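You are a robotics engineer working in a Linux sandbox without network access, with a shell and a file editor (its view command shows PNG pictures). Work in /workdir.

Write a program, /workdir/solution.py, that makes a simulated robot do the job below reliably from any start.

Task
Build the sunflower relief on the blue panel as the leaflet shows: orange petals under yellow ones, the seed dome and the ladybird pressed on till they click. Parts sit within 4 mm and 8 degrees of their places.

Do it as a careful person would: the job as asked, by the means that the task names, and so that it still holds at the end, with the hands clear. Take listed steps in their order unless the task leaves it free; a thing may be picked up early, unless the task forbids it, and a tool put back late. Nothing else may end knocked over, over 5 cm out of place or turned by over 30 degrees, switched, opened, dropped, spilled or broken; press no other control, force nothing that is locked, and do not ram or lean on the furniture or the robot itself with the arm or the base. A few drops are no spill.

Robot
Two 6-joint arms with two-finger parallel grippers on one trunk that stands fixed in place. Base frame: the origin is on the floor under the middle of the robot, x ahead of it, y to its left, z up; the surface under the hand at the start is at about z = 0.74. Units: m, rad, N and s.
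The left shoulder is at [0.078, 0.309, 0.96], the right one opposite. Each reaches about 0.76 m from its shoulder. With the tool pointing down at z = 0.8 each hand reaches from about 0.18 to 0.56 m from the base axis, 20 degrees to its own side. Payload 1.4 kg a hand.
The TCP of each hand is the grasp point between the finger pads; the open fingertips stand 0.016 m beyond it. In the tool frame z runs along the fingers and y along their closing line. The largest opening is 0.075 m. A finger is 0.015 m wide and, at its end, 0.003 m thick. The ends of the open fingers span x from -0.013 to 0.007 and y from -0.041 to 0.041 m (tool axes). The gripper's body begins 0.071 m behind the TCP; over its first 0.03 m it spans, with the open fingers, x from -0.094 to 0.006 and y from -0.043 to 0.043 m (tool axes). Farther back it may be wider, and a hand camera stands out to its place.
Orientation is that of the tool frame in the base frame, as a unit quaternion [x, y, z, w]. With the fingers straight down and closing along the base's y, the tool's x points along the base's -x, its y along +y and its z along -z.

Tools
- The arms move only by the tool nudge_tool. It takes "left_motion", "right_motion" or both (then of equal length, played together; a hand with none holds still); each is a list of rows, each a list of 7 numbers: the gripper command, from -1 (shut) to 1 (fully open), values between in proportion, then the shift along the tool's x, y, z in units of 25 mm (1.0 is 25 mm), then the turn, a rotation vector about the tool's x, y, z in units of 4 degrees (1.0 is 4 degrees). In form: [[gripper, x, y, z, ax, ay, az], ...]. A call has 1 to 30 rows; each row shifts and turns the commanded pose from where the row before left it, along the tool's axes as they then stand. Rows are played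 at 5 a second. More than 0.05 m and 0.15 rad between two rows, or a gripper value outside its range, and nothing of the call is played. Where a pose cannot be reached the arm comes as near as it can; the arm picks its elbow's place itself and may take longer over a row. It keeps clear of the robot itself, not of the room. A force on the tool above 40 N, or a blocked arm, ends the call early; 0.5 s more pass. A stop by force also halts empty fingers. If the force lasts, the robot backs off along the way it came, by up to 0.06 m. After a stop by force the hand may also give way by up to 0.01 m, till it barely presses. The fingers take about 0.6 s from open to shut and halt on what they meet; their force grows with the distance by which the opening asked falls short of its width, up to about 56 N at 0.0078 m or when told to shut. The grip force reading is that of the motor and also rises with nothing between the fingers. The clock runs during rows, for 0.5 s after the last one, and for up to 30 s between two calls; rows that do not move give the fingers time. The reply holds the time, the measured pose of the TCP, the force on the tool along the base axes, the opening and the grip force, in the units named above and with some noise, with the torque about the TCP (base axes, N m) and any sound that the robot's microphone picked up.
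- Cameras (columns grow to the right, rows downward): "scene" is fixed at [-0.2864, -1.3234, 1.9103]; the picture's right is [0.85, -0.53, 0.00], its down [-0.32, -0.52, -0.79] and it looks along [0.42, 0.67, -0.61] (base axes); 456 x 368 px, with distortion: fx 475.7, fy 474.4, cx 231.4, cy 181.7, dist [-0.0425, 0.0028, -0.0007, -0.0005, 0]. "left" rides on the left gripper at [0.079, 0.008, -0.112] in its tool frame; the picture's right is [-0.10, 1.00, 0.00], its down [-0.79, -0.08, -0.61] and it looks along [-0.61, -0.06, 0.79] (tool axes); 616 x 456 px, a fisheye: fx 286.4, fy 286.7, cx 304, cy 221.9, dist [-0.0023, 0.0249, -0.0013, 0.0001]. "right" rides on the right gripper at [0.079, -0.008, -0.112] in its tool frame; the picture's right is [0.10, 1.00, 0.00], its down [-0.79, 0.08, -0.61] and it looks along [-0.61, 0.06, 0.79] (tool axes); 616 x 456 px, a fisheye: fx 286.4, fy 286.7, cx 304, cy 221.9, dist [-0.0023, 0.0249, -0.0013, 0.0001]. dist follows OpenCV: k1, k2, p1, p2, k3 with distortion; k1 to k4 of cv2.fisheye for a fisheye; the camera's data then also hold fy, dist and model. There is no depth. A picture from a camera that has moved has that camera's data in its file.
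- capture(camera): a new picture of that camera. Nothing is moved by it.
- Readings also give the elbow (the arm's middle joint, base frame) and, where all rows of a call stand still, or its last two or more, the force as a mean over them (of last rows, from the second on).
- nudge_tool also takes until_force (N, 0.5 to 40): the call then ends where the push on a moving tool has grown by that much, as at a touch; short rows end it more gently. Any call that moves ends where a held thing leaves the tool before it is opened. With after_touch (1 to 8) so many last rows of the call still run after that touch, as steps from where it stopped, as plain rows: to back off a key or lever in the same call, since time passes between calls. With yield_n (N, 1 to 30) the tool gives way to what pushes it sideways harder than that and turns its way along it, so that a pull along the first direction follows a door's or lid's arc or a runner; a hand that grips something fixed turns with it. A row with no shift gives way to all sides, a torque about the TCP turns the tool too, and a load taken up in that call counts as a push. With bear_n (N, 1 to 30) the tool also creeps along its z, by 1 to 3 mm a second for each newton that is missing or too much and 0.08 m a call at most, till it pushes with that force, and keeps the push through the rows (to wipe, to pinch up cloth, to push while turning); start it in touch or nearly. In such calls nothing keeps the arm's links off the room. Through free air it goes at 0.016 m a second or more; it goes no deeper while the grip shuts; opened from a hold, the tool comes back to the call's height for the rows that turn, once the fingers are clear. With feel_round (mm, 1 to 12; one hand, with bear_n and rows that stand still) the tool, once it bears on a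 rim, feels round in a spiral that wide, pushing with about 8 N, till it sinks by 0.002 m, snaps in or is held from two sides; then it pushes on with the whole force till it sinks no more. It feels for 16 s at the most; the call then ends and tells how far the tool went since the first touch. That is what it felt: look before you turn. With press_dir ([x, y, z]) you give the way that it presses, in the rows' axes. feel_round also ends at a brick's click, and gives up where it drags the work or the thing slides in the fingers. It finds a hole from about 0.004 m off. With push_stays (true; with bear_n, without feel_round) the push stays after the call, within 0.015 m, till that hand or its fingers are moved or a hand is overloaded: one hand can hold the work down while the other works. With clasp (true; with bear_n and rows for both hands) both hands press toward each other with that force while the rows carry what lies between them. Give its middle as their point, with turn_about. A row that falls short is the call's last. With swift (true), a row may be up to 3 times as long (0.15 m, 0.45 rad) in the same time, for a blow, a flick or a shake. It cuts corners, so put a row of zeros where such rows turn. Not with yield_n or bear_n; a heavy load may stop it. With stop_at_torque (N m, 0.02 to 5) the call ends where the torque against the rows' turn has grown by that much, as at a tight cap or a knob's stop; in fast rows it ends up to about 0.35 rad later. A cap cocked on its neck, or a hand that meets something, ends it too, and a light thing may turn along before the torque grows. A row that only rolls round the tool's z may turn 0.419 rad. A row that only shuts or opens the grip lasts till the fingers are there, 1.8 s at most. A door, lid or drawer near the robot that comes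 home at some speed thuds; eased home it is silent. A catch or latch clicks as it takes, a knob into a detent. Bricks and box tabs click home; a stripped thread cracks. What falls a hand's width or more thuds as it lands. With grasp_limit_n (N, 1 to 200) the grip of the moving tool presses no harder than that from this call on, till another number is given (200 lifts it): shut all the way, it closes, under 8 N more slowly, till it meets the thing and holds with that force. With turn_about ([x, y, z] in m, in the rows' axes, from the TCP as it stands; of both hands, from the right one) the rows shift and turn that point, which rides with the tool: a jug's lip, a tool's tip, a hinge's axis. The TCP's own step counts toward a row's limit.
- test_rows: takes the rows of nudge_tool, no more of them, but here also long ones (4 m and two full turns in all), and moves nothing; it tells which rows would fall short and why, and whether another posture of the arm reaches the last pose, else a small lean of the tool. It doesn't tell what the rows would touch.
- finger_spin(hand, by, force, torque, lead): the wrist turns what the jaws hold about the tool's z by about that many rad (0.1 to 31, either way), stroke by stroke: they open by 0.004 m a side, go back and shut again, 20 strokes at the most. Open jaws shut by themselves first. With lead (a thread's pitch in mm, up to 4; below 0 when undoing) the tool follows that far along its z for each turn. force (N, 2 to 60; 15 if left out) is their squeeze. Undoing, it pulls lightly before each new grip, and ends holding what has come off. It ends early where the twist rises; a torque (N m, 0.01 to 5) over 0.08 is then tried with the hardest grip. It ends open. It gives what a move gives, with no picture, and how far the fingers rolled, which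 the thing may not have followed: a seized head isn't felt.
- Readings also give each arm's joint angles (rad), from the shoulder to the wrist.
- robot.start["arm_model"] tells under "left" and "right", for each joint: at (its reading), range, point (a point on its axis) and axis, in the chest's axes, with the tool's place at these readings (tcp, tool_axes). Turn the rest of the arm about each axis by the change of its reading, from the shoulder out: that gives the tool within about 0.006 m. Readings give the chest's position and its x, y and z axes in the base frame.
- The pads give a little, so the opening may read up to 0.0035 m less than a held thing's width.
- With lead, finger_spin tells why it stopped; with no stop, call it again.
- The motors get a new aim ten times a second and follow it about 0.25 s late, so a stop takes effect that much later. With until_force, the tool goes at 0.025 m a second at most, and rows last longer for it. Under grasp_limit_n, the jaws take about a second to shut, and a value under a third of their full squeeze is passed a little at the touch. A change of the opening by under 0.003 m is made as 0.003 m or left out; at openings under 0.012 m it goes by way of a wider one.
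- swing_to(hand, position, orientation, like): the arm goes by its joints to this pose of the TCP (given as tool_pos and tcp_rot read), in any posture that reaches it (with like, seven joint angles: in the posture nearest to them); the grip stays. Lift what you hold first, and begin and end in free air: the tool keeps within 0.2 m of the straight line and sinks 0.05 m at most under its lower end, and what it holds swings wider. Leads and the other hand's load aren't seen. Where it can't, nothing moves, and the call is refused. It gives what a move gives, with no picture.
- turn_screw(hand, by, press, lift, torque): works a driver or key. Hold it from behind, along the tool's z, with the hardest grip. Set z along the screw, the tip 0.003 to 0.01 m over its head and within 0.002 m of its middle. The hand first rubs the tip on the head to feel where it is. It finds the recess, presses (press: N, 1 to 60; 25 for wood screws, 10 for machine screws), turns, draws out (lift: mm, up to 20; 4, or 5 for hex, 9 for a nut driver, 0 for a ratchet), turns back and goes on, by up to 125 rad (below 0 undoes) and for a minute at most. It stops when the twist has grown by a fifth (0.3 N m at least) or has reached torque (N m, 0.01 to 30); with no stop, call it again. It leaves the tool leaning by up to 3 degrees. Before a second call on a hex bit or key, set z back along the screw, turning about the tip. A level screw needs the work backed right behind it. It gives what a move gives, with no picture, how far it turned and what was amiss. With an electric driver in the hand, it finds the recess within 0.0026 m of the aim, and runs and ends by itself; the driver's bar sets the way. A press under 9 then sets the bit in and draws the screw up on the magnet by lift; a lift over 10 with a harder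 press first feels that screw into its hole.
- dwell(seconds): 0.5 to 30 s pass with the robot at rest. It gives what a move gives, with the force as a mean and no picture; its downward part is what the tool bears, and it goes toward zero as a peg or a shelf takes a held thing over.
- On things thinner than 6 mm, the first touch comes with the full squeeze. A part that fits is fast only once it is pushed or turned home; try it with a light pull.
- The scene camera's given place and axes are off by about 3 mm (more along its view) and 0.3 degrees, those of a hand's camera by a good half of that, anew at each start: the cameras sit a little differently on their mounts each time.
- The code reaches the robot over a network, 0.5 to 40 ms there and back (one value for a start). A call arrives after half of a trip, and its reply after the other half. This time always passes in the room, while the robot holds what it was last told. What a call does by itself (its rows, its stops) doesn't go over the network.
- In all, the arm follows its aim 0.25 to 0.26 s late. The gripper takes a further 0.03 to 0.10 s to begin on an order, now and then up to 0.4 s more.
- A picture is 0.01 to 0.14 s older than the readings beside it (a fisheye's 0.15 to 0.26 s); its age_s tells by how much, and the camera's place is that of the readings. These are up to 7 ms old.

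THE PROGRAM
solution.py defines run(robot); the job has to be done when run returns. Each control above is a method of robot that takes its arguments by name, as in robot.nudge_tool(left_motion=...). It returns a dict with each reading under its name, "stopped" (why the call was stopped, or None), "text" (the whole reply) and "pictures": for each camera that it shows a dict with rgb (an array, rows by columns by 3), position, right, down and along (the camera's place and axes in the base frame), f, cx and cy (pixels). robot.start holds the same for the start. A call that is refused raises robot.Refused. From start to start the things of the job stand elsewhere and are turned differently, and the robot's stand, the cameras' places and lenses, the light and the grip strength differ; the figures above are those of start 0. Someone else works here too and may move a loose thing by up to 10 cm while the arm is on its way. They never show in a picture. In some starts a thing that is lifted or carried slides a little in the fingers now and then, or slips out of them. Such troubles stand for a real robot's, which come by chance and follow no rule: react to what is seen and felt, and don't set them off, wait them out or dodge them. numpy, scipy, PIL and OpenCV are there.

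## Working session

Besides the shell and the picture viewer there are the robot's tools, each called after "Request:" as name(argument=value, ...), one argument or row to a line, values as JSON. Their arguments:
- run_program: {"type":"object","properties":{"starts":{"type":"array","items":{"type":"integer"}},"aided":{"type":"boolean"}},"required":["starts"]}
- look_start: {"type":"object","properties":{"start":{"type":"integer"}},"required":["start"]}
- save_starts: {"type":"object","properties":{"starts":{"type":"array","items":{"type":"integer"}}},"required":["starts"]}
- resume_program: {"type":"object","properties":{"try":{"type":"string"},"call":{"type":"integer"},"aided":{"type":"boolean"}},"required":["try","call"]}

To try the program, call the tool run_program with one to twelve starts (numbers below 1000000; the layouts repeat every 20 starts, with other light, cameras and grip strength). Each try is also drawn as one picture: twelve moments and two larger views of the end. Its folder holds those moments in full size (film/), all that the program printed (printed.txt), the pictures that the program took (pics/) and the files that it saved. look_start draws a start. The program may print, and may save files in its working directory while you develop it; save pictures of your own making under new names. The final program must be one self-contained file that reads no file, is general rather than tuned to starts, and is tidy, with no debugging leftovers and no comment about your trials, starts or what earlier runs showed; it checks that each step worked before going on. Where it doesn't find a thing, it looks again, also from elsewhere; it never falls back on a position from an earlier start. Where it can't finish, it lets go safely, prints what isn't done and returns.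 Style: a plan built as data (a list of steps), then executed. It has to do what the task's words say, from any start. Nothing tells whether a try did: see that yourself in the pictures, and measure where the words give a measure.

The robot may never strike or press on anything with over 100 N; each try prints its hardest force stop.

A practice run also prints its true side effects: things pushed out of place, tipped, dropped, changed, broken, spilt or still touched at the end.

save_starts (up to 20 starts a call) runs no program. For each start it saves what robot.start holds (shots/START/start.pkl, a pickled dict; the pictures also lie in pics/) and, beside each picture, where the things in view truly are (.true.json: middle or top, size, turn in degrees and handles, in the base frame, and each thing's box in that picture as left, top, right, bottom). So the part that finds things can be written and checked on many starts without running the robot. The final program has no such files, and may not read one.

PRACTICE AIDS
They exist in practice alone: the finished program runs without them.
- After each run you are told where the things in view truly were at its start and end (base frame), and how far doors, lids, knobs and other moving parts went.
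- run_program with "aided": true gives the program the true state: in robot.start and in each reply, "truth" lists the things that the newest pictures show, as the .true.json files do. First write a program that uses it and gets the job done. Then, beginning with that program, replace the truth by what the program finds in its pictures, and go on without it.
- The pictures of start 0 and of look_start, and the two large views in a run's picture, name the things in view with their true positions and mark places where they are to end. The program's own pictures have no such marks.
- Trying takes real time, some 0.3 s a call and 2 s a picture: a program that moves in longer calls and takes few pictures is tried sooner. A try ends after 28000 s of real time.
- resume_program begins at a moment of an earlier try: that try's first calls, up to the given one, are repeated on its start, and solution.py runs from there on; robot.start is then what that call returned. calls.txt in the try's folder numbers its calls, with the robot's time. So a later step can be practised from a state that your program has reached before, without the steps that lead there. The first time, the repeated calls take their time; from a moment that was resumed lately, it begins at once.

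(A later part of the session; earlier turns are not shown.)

```bash
cd /workdir && cat src/c_vision.py
```

```text
# ---------------------------------------------------------------- vision

def sample(image, uv, how=cv2.INTER_LINEAR):
    return cv2.remap(image, uv.astype(np.float32), None, how, borderMode=cv2.BORDER_CONSTANT)


def square(side):
    return np.ones((side, side), np.uint8)


def tint(rgb):
    """Colour shares and, weakly, brightness: a shadow changes this little."""
    total = np.maximum(rgb, 0).sum(-1, keepdims=True) + 12
    return np.concatenate([(rgb + 4) / total, 0.09 * np.log(total)], -1)


TINTS = tint(COLOURS)

# A fitted pose, its information matrix, and the share and the number of outline points that bear it out.
Fit = namedtuple('Fit', 'pose info support count')


class View:
    """A picture of a hand camera and the camera's pose."""

    def __init__(self, picture, gain=1.0):
        self.rgb = (picture['rgb'] * gain).astype(np.float32)
        self.focal = np.array([picture['f'], picture['fy']])
        self.centre = np.array([picture['cx'], picture['cy']])
        self.dist = picture['dist']
        axes = Rotation.from_matrix(np.c_[picture['right'], picture['down'], picture['along']])
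        self.cam = frame(axes.as_matrix(), np.array(picture['position']) * 1e3)
        rows, cols = np.indices(self.rgb.shape[:2])
        self.free = (np.hypot(cols - self.centre[0], rows - self.centre[1]) < 1.1 * self.focal[0]).astype(np.float32)
        self.free[:3] = self.free[-3:] = self.free[:, :3] = self.free[:, -3:] = 0

    def bend(self, angle):
        return np.polyval([*self.dist[3::-1], 1], angle * angle)

    def project(self, points):
        p = apply(inv(self.cam), points)
        radius = np.hypot(p[..., 0], p[..., 1]) + 1e-9
        angle = np.minimum(np.arctan2(radius, p[..., 2]), 1.8)
        return p[..., :2] * (angle * self.bend(angle) / radius)[..., None] * self.focal + self.centre

    def rays(self, uv):
        xy = (uv - self.centre) / self.focal
        angle = radius = np.linalg.norm(xy, axis=-1) + 1e-9
        for _ in range(4):
            angle = radius / self.bend(np.minimum(angle, 1.8))
        local = np.concatenate([xy * (np.sin(angle) / radius)[..., None], np.cos(angle)[..., None]], -1)
        return local @ self.cam[:3, :3].T

    def cast(self, scene, rays):
        """Distance and colour of what each ray meets first; the table where it meets nothing."""
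        depth, colour = np.full(len(rays), np.inf), np.full(len(rays), GREY)
        for model, pose in scene:
            eye, local = apply(inv(pose), self.cam[:3, 3]), rays @ pose[:3, :3]
            to = model.centres - eye
            passing = (to ** 2).sum(1) - (local @ to.T) ** 2 < model.radii ** 2
            for i in np.flatnonzero(passing.any(0)):
                solid, near = model.solids[i], np.flatnonzero(passing[:, i])
                distance = solid.hit(eye, local[near])
                colour[near[distance < depth[near]]] = solid.colour
                depth[near] = np.minimum(depth[near], distance)
        return depth, colour

    def colour_edges(self, uv, normal, before, after, reach):
        """Offsets along the normals to where one colour gives way to another, and which were found."""
        steps = np.arange(-reach - 3.5, reach + 3.51, 0.5)
        at = uv[:, None] + steps[:, None] * normal[:, None]
        rgb, free = sample(self.rgb, at, cv2.INTER_CUBIC), sample(self.free, at, cv2.INTER_NEAREST)
        change = TINTS[before] - TINTS[after]
        share = np.einsum('ntc,nc->nt', tint(rgb) - TINTS[after][:, None], change / (change ** 2).sum(1)[:, None])
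        share = share.clip(-0.25, 1.25)
        score = (share[:, 3:-11] + share[:, 5:-9] - share[:, 9:-5] - share[:, 11:-3]) / 2
        score *= free[:, 3:-11] * free[:, 11:-3]
        rows, best = np.arange(len(uv)), (score * (1 - 0.3 * (steps[7:-7] / reach) ** 2)).argmax(1)
        window = rgb[rows[:, None], best[:, None] + np.arange(15)]
        first, second = window[:, 1:4].mean(1), window[:, 11:14].mean(1)
        scatter = 50 ** 2 * np.eye(3) + sum(0.16 * side[:, :, None] * side[:, None] for side in (first, second))
        profile = (window @ np.linalg.solve(scatter, (first - second)[..., None]))[..., 0]
        slope = profile[:, :-2] - profile[:, 2:]
        place, sharp = peak(slope[:, :-2] + 2 * slope[:, 1:-1] + slope[:, 2:])
        found = sharp & (score[rows, best] > 0.3) & (np.linalg.norm(first - second, axis=1) > 8)
        return steps[best] + 0.5 * (place + 2), found

    def dark_lines(self, uv, normal, reach):
        """Offsets along the normals to a thin printed line, and which were found."""
        steps = np.arange(-reach - 2.5, reach + 2.51, 0.5)
        at = uv[:, None] + steps[:, None] * normal[:, None]
        tangent = (normal[:, ::-1] * [-1, 1])[:, None]
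        light = sum(sample(self.rgb, at + s * tangent, cv2.INTER_CUBIC)[..., 1:].sum(-1) for s in (-1, 0, 1))
        light = np.log(light.clip(0) + 20)
        light = (light[:, :-2] + 2 * light[:, 1:-1] + light[:, 2:]) / 4
        dip = np.minimum(light[:, :-8], light[:, 8:]) - light[:, 4:-4]
        place, sharp = peak(((light[:, :-8] + light[:, 8:]) / 2 - light[:, 4:-4]) * (dip > -0.02))
        clear = sample(self.free, at, cv2.INTER_NEAREST).min(1) > 0
        return steps[5] + 0.5 * place, sharp & clear & (dip[np.arange(len(uv)), place.round().astype(int)] > 0.02)

    def edges(self, model, pose, others, reach):
        """Points of the model's visible outline, their normals and how far off the picture has them."""
        points, ways, printed = model.outline(apply(inv(pose), self.cam[:3, 3]), 2.5 / self.focal[0])
        placed = apply(pose, points)
        uv = self.project(placed)
        normal = unit(self.project(apply(pose, points + 0.05 * ways)) - uv)[:, ::-1] * [1, -1]
        probes = uv[:, None] + np.array([-2.5, -0.3, 0.3, 2.5])[:, None] * normal[:, None]
        depth, colour = self.cast([(model, pose), *others], self.rays(probes).reshape(-1, 3))
        depth, colour = depth.reshape(-1, 4), colour.reshape(-1, 4)
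        distance = np.linalg.norm(placed - self.cam[:3, 3], axis=1)
        seen = (depth[:, 1:3].min(1) > distance - 8) & (depth[:, 1:3].max(1) > distance - 1)
        seen &= (colour[:, 0] == colour[:, 1]) & (colour[:, 2] == colour[:, 3])
        seen &= sample(self.free, probes, cv2.INTER_NEAREST).min(1) > 0
        seen &= np.where(printed, (colour == BLUE).all(1), colour[:, 1] != colour[:, 2])
        offset, found = np.zeros(len(uv)), np.zeros(len(uv), bool)
        lines, steps = seen & printed, seen & ~printed
        if lines.any():
            offset[lines], found[lines] = self.dark_lines(uv[lines], normal[lines], reach)
        if steps.any():
            offset[steps], found[steps] = self.colour_edges(uv[steps], normal[steps], *colour[steps, 1:3].T, reach)
        return points[seen], normal[seen], offset[seen], found[seen]

    def fit(self, model, guess, others, sigma, reaches, start=None):
        """The pose near the guess (sigma: how near) at which the model's outline lies on the picture's edges."""
        pose, prior = guess if start is None else start, np.diag(sigma ** -2.0)
        for reach in reaches:
            points, normal, offset, found = self.edges(model, pose, others, reach)
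            if found.sum() < max(8, 0.3 * len(found)):
                return Fit(pose, prior, 0.0, 0)
            points, normal, offset = points[found], normal[found], offset[found]
            uv = self.project(apply(pose, points))
            shift = np.stack([((self.project(apply(pose, points + 0.01 * axis)) - uv) * normal).sum(1) / 0.01
                              for axis in np.eye(3)], 1)
            slope, rest, gone = np.c_[shift, np.cross(points, shift)], offset, untwist(inv(guess) @ pose)
            for scale in (reach / 2, reach / 4, max(0.3, reach / 8)):
                weight = 1 / (scale ** 2 + rest ** 2) / 3
                info = slope.T @ (slope * weight[:, None])
                step = np.linalg.solve(info + prior, slope.T @ (weight * offset) - prior @ gone)
                rest = offset - slope @ step
            pose = pose @ twist(step)
        good = int((abs(rest) < 1.0).sum())
        return Fit(pose, info, good / len(found), good)

    def colours_at(self, points, scene):
        """The picture's colours at these points, and whether nothing of the scene stands before them."""
        uv, to = self.project(points), points - self.cam[:3, 3]
        distance = np.linalg.norm(to, axis=-1)
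        depth = self.cast(scene, unit(to).reshape(-1, 3))[0].reshape(distance.shape)
        return sample(self.rgb, uv), (sample(self.free, uv, cv2.INTER_NEAREST) > 0) & (depth > distance - 3)

    def slot_depth(self, kind, pose, others):
        """How much darker the part is where its slot belongs than beside it; a middling value if it is hidden."""
        x, y = np.meshgrid(np.linspace(-3, 3, 5), np.linspace(-3.5, 3.5, 15))
        rgb, clear = self.colours_at(apply(pose, np.stack([x + kind.slot, y, 0 * x + 8.3], -1)), others)
        light = np.log(rgb.sum(-1).mean(1) + 10)
        dips = np.minimum(light[:-8], light[8:]) - light[4:-4]
        return dips.max() if clear.all() else 0.1

    def ladybird_yaw(self, pose, others, yaws):
        """Of these turns of the pose, the one at which the spots, the seam and the head match best."""
        points, normals, black = LADYBIRD_PATTERN
        red, clear = self.colours_at(np.stack([apply(pose @ flat(yaw=yaw), points) for yaw in yaws]), others)
        scores = []
        for yaw, light, shown in zip(yaws, red[..., 0], clear):
            eye = apply(inv(pose @ flat(yaw=yaw)), self.cam[:3, 3])
            shown &= (unit(eye - points) * normals).sum(1) > 0.35
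            dark = 1 - np.minimum(light / (np.percentile(light[shown], 40) + 1), 1) if shown.any() else light
            scores.append(unit(dark[shown] - dark[shown].mean()) @ unit(black[shown] - black[shown].mean()) if shown.any() else 0)
        return yaws[np.argmax(scores)]

    def table_colour(self):
        """The colour of the bare table, which is the darker share of what lies in front of the robot."""
        x, y = np.meshgrid(np.arange(300, 700, 6.0), np.arange(-550, 350, 6.0))
        points = np.stack([x, y, 0 * x + TABLE_Z], -1)
        rgb, clear = self.colours_at(points, [self.hand])
        rgb = rgb[clear & (unit(points - self.cam[:3, 3])[..., 2] < -0.5)]
        return np.median(rgb[np.argsort(rgb.sum(1))[len(rgb) // 10:len(rgb) // 2]], 0)

    def clutter_votes(self, known):
        """For each pixel: 1 where it shows something unknown, -3 where the table or a known thing, else 0."""
        rows, cols = self.free.shape
        uv = np.stack(np.meshgrid(np.arange(1.5, cols, 4), np.arange(1.5, rows, 4)), -1)

        def covered(scene):
            mask = (self.cast(scene, self.rays(uv).reshape(-1, 3))[0] < np.inf).reshape(uv.shape[:2])
            return cv2.resize(cv2.dilate(mask.astype(np.uint8), square(5)), (cols, rows)) > 0

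        hsv = cv2.cvtColor(cv2.GaussianBlur(self.rgb, (5, 5), 0) + 8, cv2.COLOR_RGB2HSV)
        shown = (self.free > 0) & ~covered([self.hand])
        odd = ((hsv[..., 2] > 1.7 * COLOURS[GREY].max() + 14) | (hsv[..., 1] > 0.28)) & shown & ~covered(known)
        odd = cv2.dilate(cv2.morphologyEx(odd.astype(np.uint8), cv2.MORPH_OPEN, square(3)), square(7))
        return np.where(odd > 0, 1.0, -3.0 * shown).astype(np.float32)


class PlanView:
    """A picture laid out on a level plane, as hue, saturation and brightness against the table's."""

    def __init__(self, view, scene, height, grid):
        self.grid, self.corner = grid, view.cam[:2, 3] - 450
        x, y = np.meshgrid(*(np.arange(0, 900, grid) + start for start in self.corner))
        points = np.stack([x, y, np.full(x.shape, height)], -1)
        clear = view.colours_at(points[::2, ::2], scene)[1].astype(np.uint8)
        clear = cv2.erode(cv2.resize(clear, x.shape[::-1], interpolation=cv2.INTER_NEAREST), square(3))
        self.clear = (clear > 0) & (unit(points - view.cam[:3, 3])[..., 2] < -0.33)
        hsv = cv2.cvtColor(cv2.GaussianBlur(sample(view.rgb, view.project(points)), (3, 3), 0) + 2, cv2.COLOR_RGB2HSV)
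        self.hue, self.saturation, self.value = hsv[..., 0], hsv[..., 1], hsv[..., 2] / COLOURS[GREY].max()

    def coloured_like(self, kind):
        hue = (self.hue - kind.hues[0]) % 360 < kind.hues[1] - kind.hues[0]
        bright = (self.value > kind.values[0]) & (self.value < kind.values[1])
        return (hue & bright & (self.saturation > kind.saturation) & self.clear).astype(np.uint8)

    def lacks(self, kind, pose):
        """Whether the place is in plain sight and the kind's colour isn't there."""
        cells = (apply(pose, kind.points)[None, :, :2] - self.corner) / self.grid
        near = cv2.dilate(self.coloured_like(kind), square(9))
        return sample(cv2.erode(self.clear.astype(np.uint8), square(9)), cells).all() and sample(near, cells).mean() < 0.4

    def guesses(self, kind, gaps=3):
        """Level poses at which the kind's footprint covers a patch of its colour, with gaps of so many cells filled."""
        own = cv2.morphologyEx(self.coloured_like(kind), cv2.MORPH_CLOSE, square(gaps))
        size = int(kind.radius / self.grid) + 6
        votes = np.pad(np.where(own > 0, 1.0, -1.0 * self.clear), 2 * size).astype(np.float32)
        area = kind.footprint(0, size, self.grid).sum()
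        yaws = np.arange(0, max(kind.symmetry, 1), min(300 / kind.radius, 30))
        stencils = [stencil(kind, yaw, size, self.grid) for yaw in yaws]
        for x, y, w, h, cells in cv2.connectedComponentsWithStats(own)[2][1:]:
            if not 0.35 * area < cells < min(7 * area, 3 * area + 2500):
                continue
            patch = votes[y:y + h + 4 * size, x:x + w + 4 * size]
            scores = np.stack([cv2.matchTemplate(patch, weights, cv2.TM_CCORR) for weights in stencils])
            for _ in range(max(1, int(cells / area + 0.3))):
                turned, row, col = np.unravel_index(scores.argmax(), scores.shape)
                shown = abs(patch[row:, col:][:2 * size + 1, :2 * size + 1] * stencils[turned])
                if scores[turned, row, col] < max(0.3, 0.5 * shown.sum()):
                    break
                yield flat(*(self.corner + self.grid * np.array([x + col - size, y + row - size])), 0, yaws[turned])
                near = np.hypot(*(np.indices(scores.shape[1:]) - np.array([row, col])[:, None, None]))
                scores[:, near < np.sqrt(area) / 2] = 0


@lru_cache(None)
def stencil(kind, yaw, size, grid):
    """Weights that ask for the kind's colour on its footprint and for another one around it."""
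    inside = kind.footprint(yaw, size, grid)
    around = cv2.dilate(inside, square(9)) - cv2.dilate(inside, square(3))
    return (0.6 * inside / inside.sum() - 0.4 * around / around.sum()).astype(np.float32)


def peak(rows):
    """Place of each row's maximum to a fraction of a step, and whether it is a true peak."""
    index, best = np.arange(len(rows)), rows[:, 1:-1].argmax(1) + 1
    left, middle, right = (rows[index, best + d] for d in (-1, 0, 1))
    fraction = 0.5 * (left - right) / np.minimum(left - 2 * middle + right, -1e-9)
    return best + fraction.clip(-1, 1), (middle >= left) & (middle >= right)
```

```bash
cd /workdir && cat src/d_arm.py
```

```text
# ---------------------------------------------------------------- arms

# Joints, the same for both arms: heading, shoulder, elbow, wrist pitch, wrist lean and roll.
UPPER_ARM, FOREARM, FOREARM_KINK = 264.0, np.hypot(245, 60), np.arctan2(60, 245)
SHOULDER_OUT, WRIST_DROP, WRIST_TO_TCP = 20.0, 74.0, np.array([44, 0, 166.3])
LOWEST = np.array([-2.5, -1.53, 0.25, -1.53, -1.53, -2.05])
HIGHEST = np.array([2.5, 2.05, 2.8, 1.53, 1.53, 2.05])
FULL_OPENING = 75.0


class Trouble(Exception):
    """Something didn't go as meant, so the builder has to look again and plan anew."""


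def attitude(heading, pitch, lean, roll):
    return turn([0, 0, heading]) @ turn([0, -pitch, 0]) @ turn([lean, 0, 0]) @ DOWN @ turn([0, 0, roll])


class Arm:
    """One arm. Its methods take and give true poses: the readings, put right by its calibration."""

    def __init__(self, robot, side):
        self.robot, self.side = robot, side
        self.root = np.array([60.0, 300.0 if side == 'left' else -300.0, 960.0])
        self.errors = np.zeros(7)  # of the six joint readings and of the height
        self.gain = np.ones(3, np.float32)  # of the camera's colours
        self.clicks = 0
        self.take(robot.start)
        self.aim, self.opening = self.read, FULL_OPENING
        self.lens = self.lens_as_read = inv(self.read) @ View(robot.start['pictures'][side]).cam

    def take(self, reply):
        value = lambda name: reply[f'{self.side}_{name}']
        self.read = frame(Rotation.from_quat(value('tcp_rot')).as_matrix(), np.array(value('tool_pos')) * 1e3)
        self.width, self.angles = value('width') * 1e3, value('joint angles')
        self.force = np.array(reply.get(f'{self.side}_mean force', value('ft_force')))
        self.clicks += any(sound in str(reply.get('heard')) for sound in ('snap', 'click'))

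    def links(self, joints):
        """The places of the elbow and the wrist, and the tool's pose."""
        heading, shoulder, elbow, wrist, lean, roll = joints
        pitch = np.pi - shoulder - elbow - FOREARM_KINK - wrist
        way = lambda slope: np.array([np.sin(slope) * np.cos(heading), np.sin(slope) * np.sin(heading), np.cos(slope)])
        middle = self.root + SHOULDER_OUT * way(np.pi / 2) + UPPER_ARM * way(shoulder)
        end = middle + FOREARM * way(shoulder + elbow)
        rot = attitude(heading, pitch, lean, roll)
        return middle, end, frame(rot, end + WRIST_DROP * way(np.pi - pitch) + rot @ WRIST_TO_TCP)

    def joints(self, pose):
        """The joints that give this pose; the elbow's angle is negative where the arm is too short."""
        wrist = pose[:3, 3] - pose[:3, :3] @ WRIST_TO_TCP - self.root
        heading = np.arctan2(wrist[1], wrist[0])
        along = turn([0, 0, -heading]) @ pose[:3, 2]
        lean, pitch = np.arcsin(along[1]), np.arctan2(along[0], -along[2])
        out = np.hypot(*wrist[:2]) - WRIST_DROP * np.sin(pitch) - SHOULDER_OUT
        up = wrist[2] + WRIST_DROP * np.cos(pitch)
        cosine = (out ** 2 + up ** 2 - UPPER_ARM ** 2 - FOREARM ** 2) / (2 * UPPER_ARM * FOREARM)
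        elbow = np.arccos(max(cosine, -1)) if cosine < 1 else 1 - cosine
        shoulder = np.arctan2(out, up) - np.arctan2(FOREARM * np.sin(elbow), UPPER_ARM + FOREARM * np.cos(elbow))
        x = attitude(heading, pitch, lean, 0).T @ pose[:3, 0]
        return np.array([heading, shoulder, elbow, np.pi - pitch - shoulder - elbow - FOREARM_KINK, lean,
                         np.arctan2(x[1], x[0])])

    def truly(self, read, nudge=0.0):
        errors = self.errors + nudge
        return raised(self.links(self.joints(read) + errors[:6])[2], errors[6])

    def readings(self, pose):
        """What the joints read when the tool truly has this pose."""
        return self.joints(raised(pose, -self.errors[6])) - self.errors[:6]

    def room(self, pose):
        """How far (rad) the joints stay from their limits at this pose."""
        joints = self.readings(pose)
        return min((joints - LOWEST).min(), (HIGHEST - joints).min())

    @property
    def pose(self):
        return self.truly(self.read)

    @property
    def lag(self):
        """How far the joints rest behind their aim."""
        return self.joints(self.aim) - self.joints(self.read)

    def posture(self, heading, radius, height, pitch=0.0, lean=0.0, roll=0.0):
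        """The tool's pose from its place around the arm's root and its attitude in degrees."""
        place = [*(self.root[:2] + radius * np.array([np.cos(heading * DEG), np.sin(heading * DEG)])), height]
        return frame(attitude(*np.radians([heading, pitch, lean, roll])), place)

    def path(self, start, joints, stride):
        """Poses along a joint move, which is bent to change its height evenly; a short one is made straight."""
        first, end = self.joints(start), self.links(joints)[2]
        length = np.linalg.norm(end[:3, 3] - start[:3, 3])
        count = int(max(1.2 * length / stride, np.linalg.norm(joints - first) / 0.1) + 1)
        even = slice(0 if length < 150 else 2, 3)
        for share in np.arange(1, count + 1) / count:
            pose = self.links(first + share * (joints - first))[2]
            pose[even, 3] = start[even, 3] + share * (end[even, 3] - start[even, 3])
            yield pose

    def row(self, aim):
        step, self.aim = untwist(inv(self.aim) @ aim), aim
        return [2 * self.opening / FULL_OPENING - 1, *(step[:3] / 25).tolist(), *(step[3:] / DEG / 4).tolist()]

    def play(self, rows, rest):
        """Plays the rows and lets the arm come to rest."""
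        rows = rows + [self.row(self.aim)] * rest
        for first in range(0, len(rows), 30):
            reply = self.robot.nudge_tool(**{f'{self.side}_motion': rows[first:first + 30]})
            self.take(reply)
            if reply['stopped']:
                self.take(self.robot.dwell(seconds=1.0))
                self.aim = self.read
                raise Trouble(f'the {self.side} arm stopped: {reply["stopped"]}')

    def move(self, *poses, stride=30.0, lag=0.0, rest=2):
        """Through these poses at so many mm a row, with the joints aimed beyond them by the lag."""
        self.play([self.row(aim) for pose in poses for aim in self.path(self.aim, self.readings(pose) + lag, stride)], rest)

    def set_opening(self, opening):
        self.opening = float(np.clip(opening, 0, FULL_OPENING))
        self.play([], rest=3)

    def restate_aim(self):
        """In free air, gives the arm its present pose outright, for a stop leaves its aim unknown."""
        self.aim = self.read
        self.take(self.robot.swing_to(hand=self.side, position=(self.aim[:3, 3] / 1e3).tolist(), like=list(self.angles),
                                      orientation=Rotation.from_matrix(self.aim[:3, :3]).as_quat().tolist()))

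    def look(self):
        view = View(self.robot.capture(camera=self.side)['pictures'][self.side], self.gain)
        view.arm, view.read, view.width = self, view.cam @ inv(self.lens_as_read), round(self.width * 4) / 4
        return self.register(view)

    def register(self, view):
        """Gives a view the camera's pose and the hand as the calibration now has them."""
        view.tool = self.truly(view.read)
        view.cam, view.hand = view.tool @ self.lens, (hand_model(view.width), view.tool)
        return view
```

```bash
cd /workdir && cat src/e_world.py
```

```text
# ---------------------------------------------------------------- what lies where

class Thing:
    """A thing at one place. evidence: the outline points seen of it there. tries: the moves begun on it."""

    def __init__(self, kind, pose):
        self.kind, self.pose, self.evidence, self.tries = kind, pose, 0, Counter()

    def matches(self, kind, pose, gate):
        turned = abs(yaw_of(inv(self.pose) @ kind.like(pose, self.pose)))
        return kind is self.kind and apart(pose, self.pose) < gate and turned < (3 if kind is PANEL else 20)

    def clashes(self, other):
        """Whether the two take up the same room."""
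        if apart(self.pose, other.pose) > self.kind.radius + other.kind.radius:
            return False
        points = apply(inv(other.pose) @ self.pose, self.kind.points * [0.8, 0.6, 0] + [0, 0, self.kind.height / 2])
        return any(((points @ solid.planes[:, :3].T + solid.planes[:, 3]).max(1) < -1).any()
                   for solid in other.kind.model.solids)


# A thing as one picture had it: the arm and its reading, the thing's pose from the camera and how sure that is.
Sighting = namedtuple('Sighting', 'arm read thing seen info')


def check_part(view, kind, guess, others, sigma=spread(6, 6, 3, 0.7, 0.7, 15)):
    """The fit of such a part near the guess, the right way round, if the picture bears it out."""
    fits = [view.fit(kind.model, way, others, sigma, (7, 4, 2, 2))
            for way in ((guess, guess @ flat(yaw=180)) if kind.slot else (guess,))]
    if kind is LADYBIRD and fits[0].count:
        for yaws in (np.arange(0, 360, 8), np.arange(-20, 21, 2)):
            way = fits[0].pose @ flat(yaw=view.ladybird_yaw(fits[0].pose, others, yaws))
            fits = [view.fit(kind.model, way, others, np.minimum(sigma, spread(3, 3, 3, 5, 5, 0.3)), (4, 2, 2))]
    merit = lambda fit: fit.support + (view.slot_depth(kind, fit.pose, others) if kind.slot else 0)
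    return max((fit for fit in fits if fit.support > 0.65 and fit.count > 12), key=merit, default=None)


class Bench:
    """The panel and the parts as last seen, and the calibration of the arms that comes from seeing them."""

    def __init__(self, arms):
        self.arms, self.panel, self.relief = arms, None, PANEL.model
        self.loose, self.sightings, self.survey = [], [], []
        self.clutter = self.kit_area = None

    def scene(self, view, panel=None):
        return [view.hand, (self.relief, self.panel.pose if panel is None else panel)]

    def add_to_relief(self, kind, pose):
        solids = [Solid(apply(pose, solid.points), solid.colour) for solid in kind.model.solids]
        self.relief = Model(self.relief.solids + solids, self.relief.lines)

    def track_panel(self, view, guess, others=(), reaches=(12, 7, 4, 2, 2)):
        fit = view.fit(self.relief, guess, [view.hand, *others], spread(5, 5, 4, 1, 1, 1), reaches)
        return fit if fit.support > 0.62 and fit.count > 100 else None

    def search_panel(self, view, others=()):
        """Looks for the panel anywhere in the view."""
        fits, scene = [], [view.hand, *others]
        for guess in PlanView(view, scene, PANEL_Z, 4.0).guesses(PANEL, gaps=11):
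            rough = view.fit(SLAB, raised(guess, PANEL_Z), scene, spread(30, 30, 20, 5, 5, 8), (30, 20, 12, 7, 4)).pose
            fits += [self.track_panel(view, way, others) for way in (rough, rough @ flat(yaw=180))]
        return max(filter(None, fits), key=lambda fit: fit.count, default=None)

    def find_panel(self, view, others=(), gate=10):
        """The panel's pose in this view, or None. Its place is entered anew if it has been moved."""
        fit = (self.panel and self.track_panel(view, self.panel.pose, others)) or self.search_panel(view, others)
        if fit is None:
            return None
        if not self.panel or (gate and not self.panel.matches(PANEL, fit.pose, gate)):
            self.panel = Thing(PANEL, levelled(fit.pose, PANEL_Z))
        self.note(view, self.panel, fit)
        return fit.pose

    def search_parts(self, view, plan, others):
        """Every part that the view shows clearly on the table."""
        fits = [(kind, check_part(view, kind, raised(guess, TABLE_Z), others))
                for kind in PARTS for guess in plan.guesses(kind)]
        return [(kind, fit) for kind, fit in fits if fit]

    def note(self, view, thing, fit):
        pose = thing.kind.like(fit.pose, thing.pose)
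        turned = adjoint(inv(fit.pose) @ pose)
        self.sightings.append(Sighting(view.arm, view.read, thing, inv(view.cam) @ pose, turned.T @ fit.info @ turned))
        thing.evidence += fit.count

    def enter(self, view, kind, fit, gate=12):
        """Notes a part that was seen, as a known one if one lay there."""
        thing = next((thing for thing in self.loose if thing.matches(kind, fit.pose, gate)), None)
        if thing is None:
            thing = Thing(kind, levelled(fit.pose, TABLE_Z))
            self.loose.append(thing)
        self.note(view, thing, fit)
        return thing

    def weed(self, first=None):
        """Of parts that take up the same room, keeps the one that was seen best."""
        kept = []
        for thing in sorted(self.loose, key=lambda thing: (thing is not first, -thing.evidence)):
            if not any(thing.clashes(other) or other.clashes(thing) for other in kept):
                kept.append(thing)
        self.loose = kept

    def observe(self, view, others=()):
        """Brings the loose parts up to date with a view, and gives the fits of those that it shows."""
        others = [*self.scene(view), *others]
        plan = PlanView(view, others, TABLE_Z + 5, 2.0)
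        seen = {self.enter(view, kind, fit): fit for kind, fit in self.search_parts(view, plan, others)}
        self.loose = [thing for thing in self.loose if thing in seen or not plan.lacks(thing.kind, thing.pose)]
        return seen

    def likeliest(self, kind, count):
        return sorted((thing for thing in self.loose if thing.kind is kind), key=lambda thing: -thing.evidence)[:count]

    def calibrate(self, rounds=3):
        """Solves for the arms' errors and the things' places so that all sightings agree."""
        things = {thing: 14 + 3 * i for i, thing in enumerate(dict.fromkeys(seen.thing for seen in self.sightings))}
        prior = np.r_[np.tile([0.015] * 3 + [0.04] * 3 + [3.0], 2), np.tile([1e3, 1e3, 0.2], len(things))] ** -2.0
        for _ in range(rounds):
            normal, stances = np.diag(prior), {}
            pull = -prior * np.r_[self.arms[0].errors, self.arms[1].errors, np.zeros(3 * len(things))]
            for arm, read, thing, seen, info in self.sightings:
                if id(read) not in stances:
                    tool = arm.truly(read)
                    stances[id(read)] = tool, np.stack([untwist(inv(tool) @ arm.truly(read, nudge)) / 1e-4
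                                                        for nudge in np.eye(7) * 1e-4], 1)
                tool, motions = stances[id(read)]
                lever = adjoint(inv(thing.pose) @ tool)
                slope = np.c_[-lever @ motions, np.eye(6)[:, [0, 1, 5]]]
                play = lever * spread(0.8, 0.8, 0.8, 0.2, 0.2, 0.2)
                weight = np.linalg.inv(np.linalg.inv(info + 1e-3 * np.eye(6)) + play @ play.T)
                miss = untwist(inv(thing.pose) @ tool @ arm.lens @ seen)
                weight /= 1 + miss @ weight @ miss / 20
                at = np.r_[7 * self.arms.index(arm) + np.arange(7), things[thing] + np.arange(3)]
                normal[np.ix_(at, at)] += slope.T @ weight @ slope
                pull[at] += slope.T @ weight @ miss
            step = np.linalg.solve(normal, pull)
            for arm, change in zip(self.arms, step[:14].reshape(2, 7)):
                arm.errors = arm.errors + change
            for thing, (x, y, yaw) in zip(things, step[14:].reshape(-1, 3)):
                thing.pose = thing.pose @ flat(x, y, 0, yaw / DEG)

    def calibrate_lens(self, arm):
        """Finds the camera's place on the hand from the fingers' outlines."""
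        for reaches in ((12, 8, 5, 3), (3, 2)):
            info, pull = np.eye(3) / 25, np.zeros(3)
            for view in (arm.register(view) for view in self.survey if view.arm is arm):
                others = self.scene(view)[1:] if self.panel else []
                fit = view.fit(*view.hand, others, spread(4, 4, 4, 0.05, 0.05, 0.05), reaches)
                if fit.support > 0.5:
                    info += fit.info[:3, :3]
                    pull += fit.info[:3, :3] @ (inv(view.tool) @ fit.pose)[:3, 3]
            arm.lens = frame(pos=-np.linalg.solve(info, pull)) @ arm.lens

    def balance(self, arm):
        """Evens out the brightness and the colour cast of this arm's pictures, by the table's grey."""
        views = [view for view in self.survey if view.arm is arm]
        gain = (COLOURS[GREY] / np.median([view.table_colour() for view in views], 0)).astype(np.float32)
        arm.gain = arm.gain * gain
        for view in views:
            view.rgb *= gain

    def study(self, views):
        """Finds the panel and the parts in the views of a survey and calibrates the arms on them."""
        self.survey += views
        for arm in self.arms:
            self.balance(arm)
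            self.calibrate_lens(arm)
        waiting = list(self.survey)
        for view in self.survey * 2:
            if view in waiting and self.find_panel(view.arm.register(view), gate=None) is not None:
                waiting.remove(view)
                self.calibrate()
        if not self.panel:
            return
        for arm in self.arms:
            self.calibrate_lens(arm)
        self.calibrate()
        found, of_panel = [], self.sightings
        for view in self.survey:
            others = self.scene(view.arm.register(view))
            found += [(view, kind, fit._replace(pose=inv(view.cam) @ fit.pose))
                      for kind, fit in self.search_parts(view, PlanView(view, others, TABLE_Z + 5, 2.0), others)]
        for gate in (25, 18):
            self.loose, self.sightings = [], list(of_panel)
            for view, kind, fit in sorted(found, key=lambda entry: -entry[2].count):
                self.enter(view, kind, fit._replace(pose=view.arm.register(view).cam @ fit.pose), gate)
            self.calibrate()
        self.weed()
        self.kit_area = np.vstack([apply(self.panel.pose, PANEL.points), *(thing.pose[:3, 3] for thing in self.well_seen())])

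    def well_seen(self):
        """The things, now or earlier, that more than one picture has shown."""
        return [thing for thing, count in Counter(seen.thing for seen in self.sightings).items() if count > 1]

    def map_clutter(self):
        """Heights of all else on the bench: what the survey's pictures can't show to be empty."""
        known = [(thing.kind.model, thing.pose) for thing in self.well_seen()]
        votes = [view.arm.register(view).clutter_votes(known) for view in self.survey]
        x, y = np.meshgrid(*(start + MAP_GRID * np.arange(1.5, cells, 4) for start, cells in zip(MAP_CORNER, MAP_CELLS)))
        heights, solid = np.full(x.shape, TABLE_Z, np.float32), np.ones(x.shape, bool)
        for z in TABLE_Z + np.arange(6, 300, 12):
            if solid.any():
                points = level(np.c_[x[solid], y[solid]], z)[None]
                solid[solid] = sum(sample(vote, view.project(points), cv2.INTER_NEAREST)[0]
                                   for view, vote in zip(self.survey, votes)) > 0
                heights[solid] = z + 6
        self.clutter = cv2.resize(heights, MAP_CELLS, interpolation=cv2.INTER_NEAREST)


MAP_CORNER, MAP_GRID, MAP_CELLS = np.array([0, -800]), 2.0, (500, 760)
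ROBOT_BULK = [stack((rect(316, 946), 830), (rect(316, 946), 897))]
ROBOT_BULK += [lathe((130, 897), (130, 1050)) + [60, y, 0] for y in (-300, 300)]


class Terrain:
    """The heights of everything on the bench and of the robot's own shelf, with one thing left out if wanted."""

    def __init__(self, bench, but=None):
        bodies = [(bench.relief, bench.panel.pose)]
        bodies += [(thing.kind.model, thing.pose) for thing in bench.loose if thing is not but]
        solids = [apply(pose, solid.points) for model, pose in bodies for solid in model.solids] + ROBOT_BULK
        heights = np.zeros_like(bench.clutter)
        for points in sorted(solids, key=lambda points: points[:, 2].max()):
            paint(heights, self.cells(points), points[:, 2].max())
        self.heights = np.maximum(heights, bench.clutter)

    @staticmethod
    def cells(points):
        return (points[..., :2] - MAP_CORNER) / MAP_GRID

    def read(self, image, points):
        cells = self.cells(points).round().astype(int).clip(0, np.array(MAP_CELLS) - 1)
        return image[cells[..., 1], cells[..., 0]]

    def overlap(self, points):
        """How far the lowest of the points is under the surface; negative if all are clear."""
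        return float((self.read(self.heights, points) - points[..., 2]).max())

    def free_spots(self, kind, area, margin):
        """Poses within the area at which such a part and the fingers beside it have a margin all round."""
        inside = np.zeros(self.heights.shape, np.uint8)
        paint(inside, self.cells(area), 1)
        room = MAP_GRID * cv2.distanceTransform((self.heights <= TABLE_Z).astype(np.uint8), cv2.DIST_L2, 3)
        places = MAP_CORNER + MAP_GRID * 8 * np.argwhere(inside[::8, ::8])[:, ::-1]
        fingers = [apply(kind.grips[3], [0, side * (kind.width / 2 + 6), 0]) for side in (1, -1)]
        outline = np.vstack([kind.points[kind.points[:, 2] < 1.5], *fingers])
        for yaw in range(0, kind.symmetry or 1, 20):
            clear = self.read(room, places[:, None] + apply(flat(yaw=yaw), outline)[:, :2]).min(1) >= margin
            yield from (flat(x, y, TABLE_Z, yaw) for x, y in places[clear])
```

```bash
cd /workdir && cat exp/e3.py exp/rec.py dev/ds.py build.py dev/m8.py
```

```text
GX={LEAF:(-8,41.7),ORANGE_PETAL:(1.5,30.8),YELLOW_PETAL:(1.5,30.8),STEM:(0,12.4),RING:(0,57.2),DOME:(0,34),LADYBIRD:(0,21.9)}
def grip(kind,turned,tilt):
    pose=frame(turn([0,0,(turned-7.9*(kind is STEM))*DEG])@turn([0,-tilt*DEG,0])@DOWN)
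    tips=apply(pose,[(6.5,0,16),(-6,0,16)])
    return frame(pose[:3,:3],pose[:3,3]+[GX[kind][0],0,0]-np.r_[tips.mean(0)[:2],tips[:,2].min()])
def lagged(arm,*poses,lag,stride=30,**o):
    return arm.play([row for p in poses for row in arm.rows(arm.readings(p)+lag,stride)],**o)
def lag_of(arm): return arm.joints(arm.aim)-arm.joints(arm.read)
def over(arm,T,h):
    P=raised(T,h)
    for i in range(60):
        if arm.readings(P)[2]>min(.5,arm.readings(T)[2]): break
        P=flat(*(-3*unit(P[:2,3]-arm.root[:2])))@P
    return P
def news(arm): return {k:v for k,v in arm.reply.items() if not k.startswith(('left','right','chest','truth','pict','text','time','stops')) and v is not None}
def pick(B,arm,thing,g):
    kind=thing.kind; arm.opening=min(75,GX[kind][1]+16); T=thing.pose@g
    arm.move(frame(arm.pose[:3,:3],[*arm.pose[:2,3],max(arm.pose[2,3],830)]),over(arm,T,70),raised(T,25))
    v=arm.look(); fit=B.check_part(v,kind,thing.pose,B.scene(v,thing))
    if not fit: print('not seen'); return None
    print(' pre',six(inv(thing.pose)@fit.pose),round(fit.support,2),fit.slot)
    if abs(yaw_of(inv(thing.pose)@fit.pose))>90 and kind.slot: thing.pose=levelled(fit.pose,740); return None
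    if not kind.slot and kind is not STEM: P=flat(*fit.pose[:3,3],yaw_of(thing.pose))
    else: P=levelled(fit.pose,fit.pose[2,3])
    T=P@g; lag=lag_of(arm)*.7
    lagged(arm,raised(T,12),raised(T,-2),lag=lag,stride=8,rest=3)
    print(' down',six(arm.pose@inv(g)@inv(P))[3:],apply(inv(P)@arm.pose@inv(g),[0,0,0]),arm.force)
    arm.set_opening(0); w=arm.width
    lagged(arm,raised(T,15),over(arm,T,70),lag=lag); v=arm.look(); B.loose.remove(thing)
    fit=v.fit(kind.model,v.tool@inv(g),B.scene(v),spread(3,1,2,1,4,4),(7,4,2,2))
    print(' held',round(w,1),round(arm.width,1),six(g@inv(v.tool)@fit.pose),round(fit.support,2),fit.count)
    return inv(fit.pose)@v.tool
def measure(B,arm,kind,g,seat,key,tag):
    v=arm.look(); held=Thing(kind,v.tool@inv(g)); B.loose.append(held)
    pf=B.track_panel(v,B.panel.pose); B.loose.remove(held)
    if pf:
        for t in B.built: t.pose=pf.pose@inv(B.panel.pose)@t.pose
        B.panel.pose=pf.pose
    else: print('panel lost')
    fit=v.fit(kind.model,held.pose,B.scene(v),spread(1,.5,1,1,2,2),(4,2,2))
    rel=inv(B.panel.pose@seat)@fit.pose
    print(' ',tag.ljust(6),apply(rel,key)-key,six(rel)[3:],'hand',six(g@inv(v.tool)@fit.pose),'%.2f %.2f'%(fit.support,pf.support if pf else 0),arm.force,len(arm.robot.log))
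    return inv(fit.pose)@v.tool,apply(rel,key)-key
def place(B,arm,kind,g,seat,top):
    key=np.array([kind.slot or 0,0,0.])
    T=lambda h: raised(B.panel.pose@seat@g,h)
    arm.move(over(arm,T(0),60),T(top+16)); g,e=measure(B,arm,kind,g,seat,key,'high')
    lag=lag_of(arm)*.7
    lagged(arm,T(top+3),lag=lag,stride=5); g,e=measure(B,arm,kind,g,seat,key,'low')
    for i in range(2):
        if np.abs(e[:2]).max()<.6: break
        lag=.5*lag+.5*lag_of(arm)
        lagged(arm,T(top+9),T(top+3),lag=lag,stride=5); g,e=measure(B,arm,kind,g,seat,key,'low')
    lag=lag_of(arm)
    lagged(arm,T(top-4),lag=lag,stride=2.5,rest=3); g,e=measure(B,arm,kind,g,seat,key,'touch')
    for r in (1.5,3):
        if e[2]<top-2: break
        lagged(arm,*[flat(r*np.cos(a)*a/12.6,r*np.sin(a)*a/12.6)@T(top-4) for a in np.arange(1,25)*.7],T(top-4),lag=lag,stride=9,rest=3); g2,e=measure(B,arm,kind,g,seat,key,'wiggle')
    lagged(arm,T(-3),lag=lag,stride=2.5,rest=3); g,e=measure(B,arm,kind,g,seat,key,'home')
    print(news(arm))
    if kind in (DOME,LADYBIRD):
        for d in (10,17,24,31,38):
            lagged(arm,T(-d),lag=lag,stride=2.5,rest=3); n=news(arm); g,e=measure(B,arm,kind,g,seat,key,'push')
            if n: print(n); break
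    P=arm.pose; lagged(arm,P,lag=0*lag)
    arm.set_opening(GX[kind][1]+5); arm.move(raised(P,15),raised(P,50),stride=12)
    v=arm.look(); pf=B.track_panel(v,B.panel.pose)
    fit=v.fit(kind.model,pf.pose@seat,B.scene(v),spread(2,2,3,3,3,4),(7,4,2,2))
    print('  left',six(inv(pf.pose@seat)@fit.pose),round(fit.support,2)); B.built.append(Thing(kind,B.panel.pose@inv(pf.pose)@fit.pose))

def drag(B,arm,thing,pitch,roll):
    d=thing.pose[:2,3]-arm.root[:2]; h=np.arctan2(d[1],d[0]); rot=attitude(h,pitch*DEG,0,roll*DEG)
    tips=np.array([(x,y,16) for x in (6.5,-6) for y in (-2.3,2.3)])@rot.T; low=tips[tips[:,2]<tips[:,2].min()+1].mean(0)
    at=lambda P: frame(rot,apply(P,[0,0,8.35])-low)
    arm.opening=0; T=at(thing.pose); arm.move(over(arm,T,80),raised(T,25))
    v=arm.look(); fit=B.check_part(v,thing.kind,thing.pose,B.scene(v,thing))
    if not fit: print('not seen'); arm.move(over(arm,T,80)); return
    T=at(fit.pose); lag=lag_of(arm)*.7; back=flat(*(-70*unit(d)))
    lagged(arm,raised(T,-5),lag=lag,stride=6,rest=3); print('touch',arm.pose[:3,3]-T[:3,3],arm.force,arm.joints(arm.read)); arm.look()
    lagged(arm,back@raised(T,-5),lag=lag,stride=8,rest=3); print('pulled',arm.pose[:3,3]-T[:3,3],arm.force); arm.look()
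    arm.move(back@raised(T,30),back@raised(T,80))
def job(robot):
    R,L=arms=[Arm(robot,s) for s in ('right','left')]; B=Bench(arms); views=[]
    for arm in arms:
        for p in SURVEY[arm.side]:
            arm.move(arm.posture(*p)); views.append(arm.look())
        arm.move(arm.posture(*PARKED[arm.side]))
    B.study(views); n=lambda t:sum(s[1] is t for s in B.sightings)
    B.loose=[t for t in B.loose if n(t)>1]
    seats=[(STEM,flat(-83.08,0),7.2),(RING,FLOWER@flat(z=17.2),17.3),(DOME,FLOWER@flat(z=25.4),9.1),(LADYBIRD,LADYBIRD_PIN,6.85)]
    for kind,seat0,top in seats:
        rnd=kind is not STEM
        c=[(min(R.room(t.pose@flat(yaw=a)@g),R.room(B.panel.pose@seat0@flat(yaw=b)@g),.4)-abs(tilt)*.005-.02*abs(R.readings(B.panel.pose@seat0@flat(yaw=b)@g)[5])-.02*abs(R.readings(t.pose@flat(yaw=a)@g)[5]),t,g,a,b,tilt) for t in B.loose if t.kind is kind for a in range(0,360,30 if kind in (RING,DOME) else 180) for b in range(0,360,45 if rnd else 180) for tilt in range(-30,31,10) for g in [grip(kind,0,tilt)]]
        if not c: continue
        room,t,g,a,b,tilt=max(c,key=lambda c:c[0]); print(kind.name,round(room,2),a,b,tilt)
        if room<-.05: continue
        t.pose=t.pose@flat(yaw=a)
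        g=pick(B,R,t,g)
        if g is not None: place(B,R,kind,g,seat0@flat(yaw=b),top)
    rad=lambda t: np.linalg.norm(t.pose[:2,3]-R.root[:2])
    for (r,pitch,roll) in ((560,35,0),(620,50,-90)):
        t=min([t for t in B.loose if t.kind.slot==-30 and t.pose[0,3]>450],key=lambda t:abs(rad(t)-r)); print('drag',t.kind.name,t.pose[:2,3]); drag(B,R,t,pitch,roll); B.loose.remove(t)
    if B.panel.pose[0,3]<330:
        R.move(R.posture(0,400,900,20))
        for z,r,p in ((800,505,20),(850,535,25),(800,525,15)):
            R.move(R.posture(0,r,z,p,0,-90)); R.look()
        R.move(R.posture(0,400,900,20))
def run(robot):
    robot=Rec(robot)
    try: job(robot)
    except Exception: print(traceback.format_exc())
    robot.save()


import pickle,time,traceback
class Rec:
    def __init__(s,robot): s.r=robot; s.start=robot.start; s.log=[]; s.Refused=robot.Refused
    def __getattr__(s,n):
        def f(**k):
            r=getattr(s.r,n)(**k); s.log.append((n,k,r)); return r
        return f
    def save(s): pickle.dump((s.start,s.log),open('log.pkl','wb'))
np.set_printoptions(precision=1,suppress=True,linewidth=170)
def six(T): u=untwist(T); return np.r_[u[:3],u[3:]/DEG]
from lib import *
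import pickle,time,sys
np.set_printoptions(precision=2,suppress=True,linewidth=170)
par5,poses5=pickle.load(open('/workdir/dev/cal5.pkl','rb'))
def tpose(t):
    if 'panel' in t['name']: return flat(t['centre'][0]*1e3,t['centre'][1]*1e3,752,t['yaw']+90)
    return flat(t['centre'][0]*1e3,t['centre'][1]*1e3,740,t['yaw']+90*('stem' in t['name']))
def dataset(s):
    st,L=pickle.load(open(f'/workdir/runs/005_start{s}/log.pkl','rb'))
    P=tpose([t for t in st['truth'] if 'panel' in t['name']][0]); out=[]
    for i,(r,k) in enumerate(L):
        v=View(k['pictures']['right']); v.read=v.cam; v.cam=P@inv(poses5[s,i]); v.r=r; out.append(v)
    return st,P,out
def tile(v,M,w=(45,25),sc=7,g=1.3):
    gx,gy=np.meshgrid(np.arange(-w[0],w[0],1/sc),np.arange(w[1],-w[1],-1/sc)); return np.clip(sample(v.rgb,v.project(apply(M,np.stack([gx,gy,0*gx],-1))),cv2.INTER_CUBIC)*g,0,255).astype(np.uint8)[...,::-1].copy()
def crop(v,p,r=25,sc=6,gam=.7,pts=None):
    u=v.project(np.array(p,float)); M=np.array([[1/sc,0,u[0]-r],[0,1/sc,u[1]-r]])
    im=cv2.warpAffine(v.rgb,M,(2*r*sc,2*r*sc),flags=cv2.INTER_CUBIC|cv2.WARP_INVERSE_MAP)
    im=(255*(im.clip(0,255)/255)**gam).astype(np.uint8)[...,::-1].copy()
    if pts is not None:
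        for q in (v.project(pts)-u+r)*sc: cv2.circle(im,(int(round(q[0])),int(round(q[1]))),1,(255,0,255),-1)
    return im[::-1,::-1]
def mont(tiles,n,out='/workdir/v/a.png'):
    tiles=list(tiles)
    while len(tiles)%n: tiles.append(tiles[0]*0)
    cv2.imwrite(out,np.vstack([np.hstack(tiles[i:i+n]) for i in range(0,len(tiles),n)]))
def handmask(v):
    cv2.fillPoly(v.free,[np.array([[222,165],[242,165],[232,295],[362,300],[362,178],[385,178],[485,300],[430,456],[170,456],[105,300]])],0)
class Replay:
    def __init__(s,path): s.start,s.log=pickle.load(open(path,'rb')); s.i=0
    def __getattr__(s,n):
        def f(**k):
            while s.log[s.i][0]!=n: s.i+=1
            s.i+=1; return s.log[s.i-1][2]
        return f
def surveyed(path):
    robot=Replay(path); arms=[Arm(robot,s) for s in ('right','left')]; B=Bench(arms); views=[]
    for n,k,r in robot.log:
        if len(views)==(13 if path.split("/")[-2]>"011" else 12): break
        if n=='nudge_tool':
            for a in arms: a.take(r)
        if n=='capture': views.append(arms[k['camera']=='left'].look())
    return robot,arms,B,views
import sys,glob
# build.py [experiment file]: src/*.py joined -> dev/lib.py ; with a tail -> solution.py
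lib=''.join(open(f).read() for f in sorted(glob.glob('/workdir/src/[a-y]_*.py')))
open('/workdir/dev/lib.py','w').write(lib)
if len(sys.argv)>1: open('/workdir/solution.py','w').write(lib+''.join(open(f).read() for f in sys.argv[1:]))
from ds import *
import glob
K={k.name:k for k in PARTS+(PANEL,)}
def path(s): return glob.glob(f'../runs/01[12]_start{s}/log.pkl')[0]
def truth(st):
    return [({'green leaf':'leaf','flower stem':'stem','blue relief panel':'panel'}.get(t['name'],t['name']),tpose(t)) for t in st]
if __name__=='__main__':
  for s in map(int,sys.argv[1:]):
    t=time.time(); robot,arms,B,views=surveyed(path(s)); B.study(views)
    T=truth(robot.start['truth']); P=[p for n,p in T if n=='panel'][0]; M=P@inv(B.panel.pose)
    n=lambda t:sum(x[1] is t for x in B.sightings); out=[]
    for th in B.loose:
        c=[p for nm,p in T if nm==th.kind.name and apart(p,M@th.pose)<12]
        if not c or n(th)<2 or (th.kind.slot and abs(yaw_of(inv(c[0])@M@th.pose))>10): out.append(f"{th.kind.name}{'*' if c else ''}@{th.pose[0,3]:.0f},{th.pose[1,3]:.0f}x{n(th)}"+(f" yaw{yaw_of(inv(c[0])@M@th.pose):.0f}" if c else ''))
    miss=[(nm,p[:2,3].round()) for nm,p in T if nm!='panel' and not any(th.kind.name==nm and apart(p,M@th.pose)<12 for th in B.loose)]
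    print(s,f'{time.time()-t:.0f}s',n(B.panel),(B.panel.pose[:2,3]-P[:2,3]).round(),[round(a.errors[6]) for a in arms],out,'MISS',miss,flush=True)
    pickle.dump([dict(rgb=v.rgb.astype(np.float16),cam=v.cam,tool=v.tool,width=v.width,focal=v.focal,centre=v.centre,dist=v.dist,free=v.free) for v in views]+[[(t.kind.name,t.pose,n(t)) for t in [B.panel]+B.loose]],open(f'/tmp/st_{s}.pkl','wb'))
```

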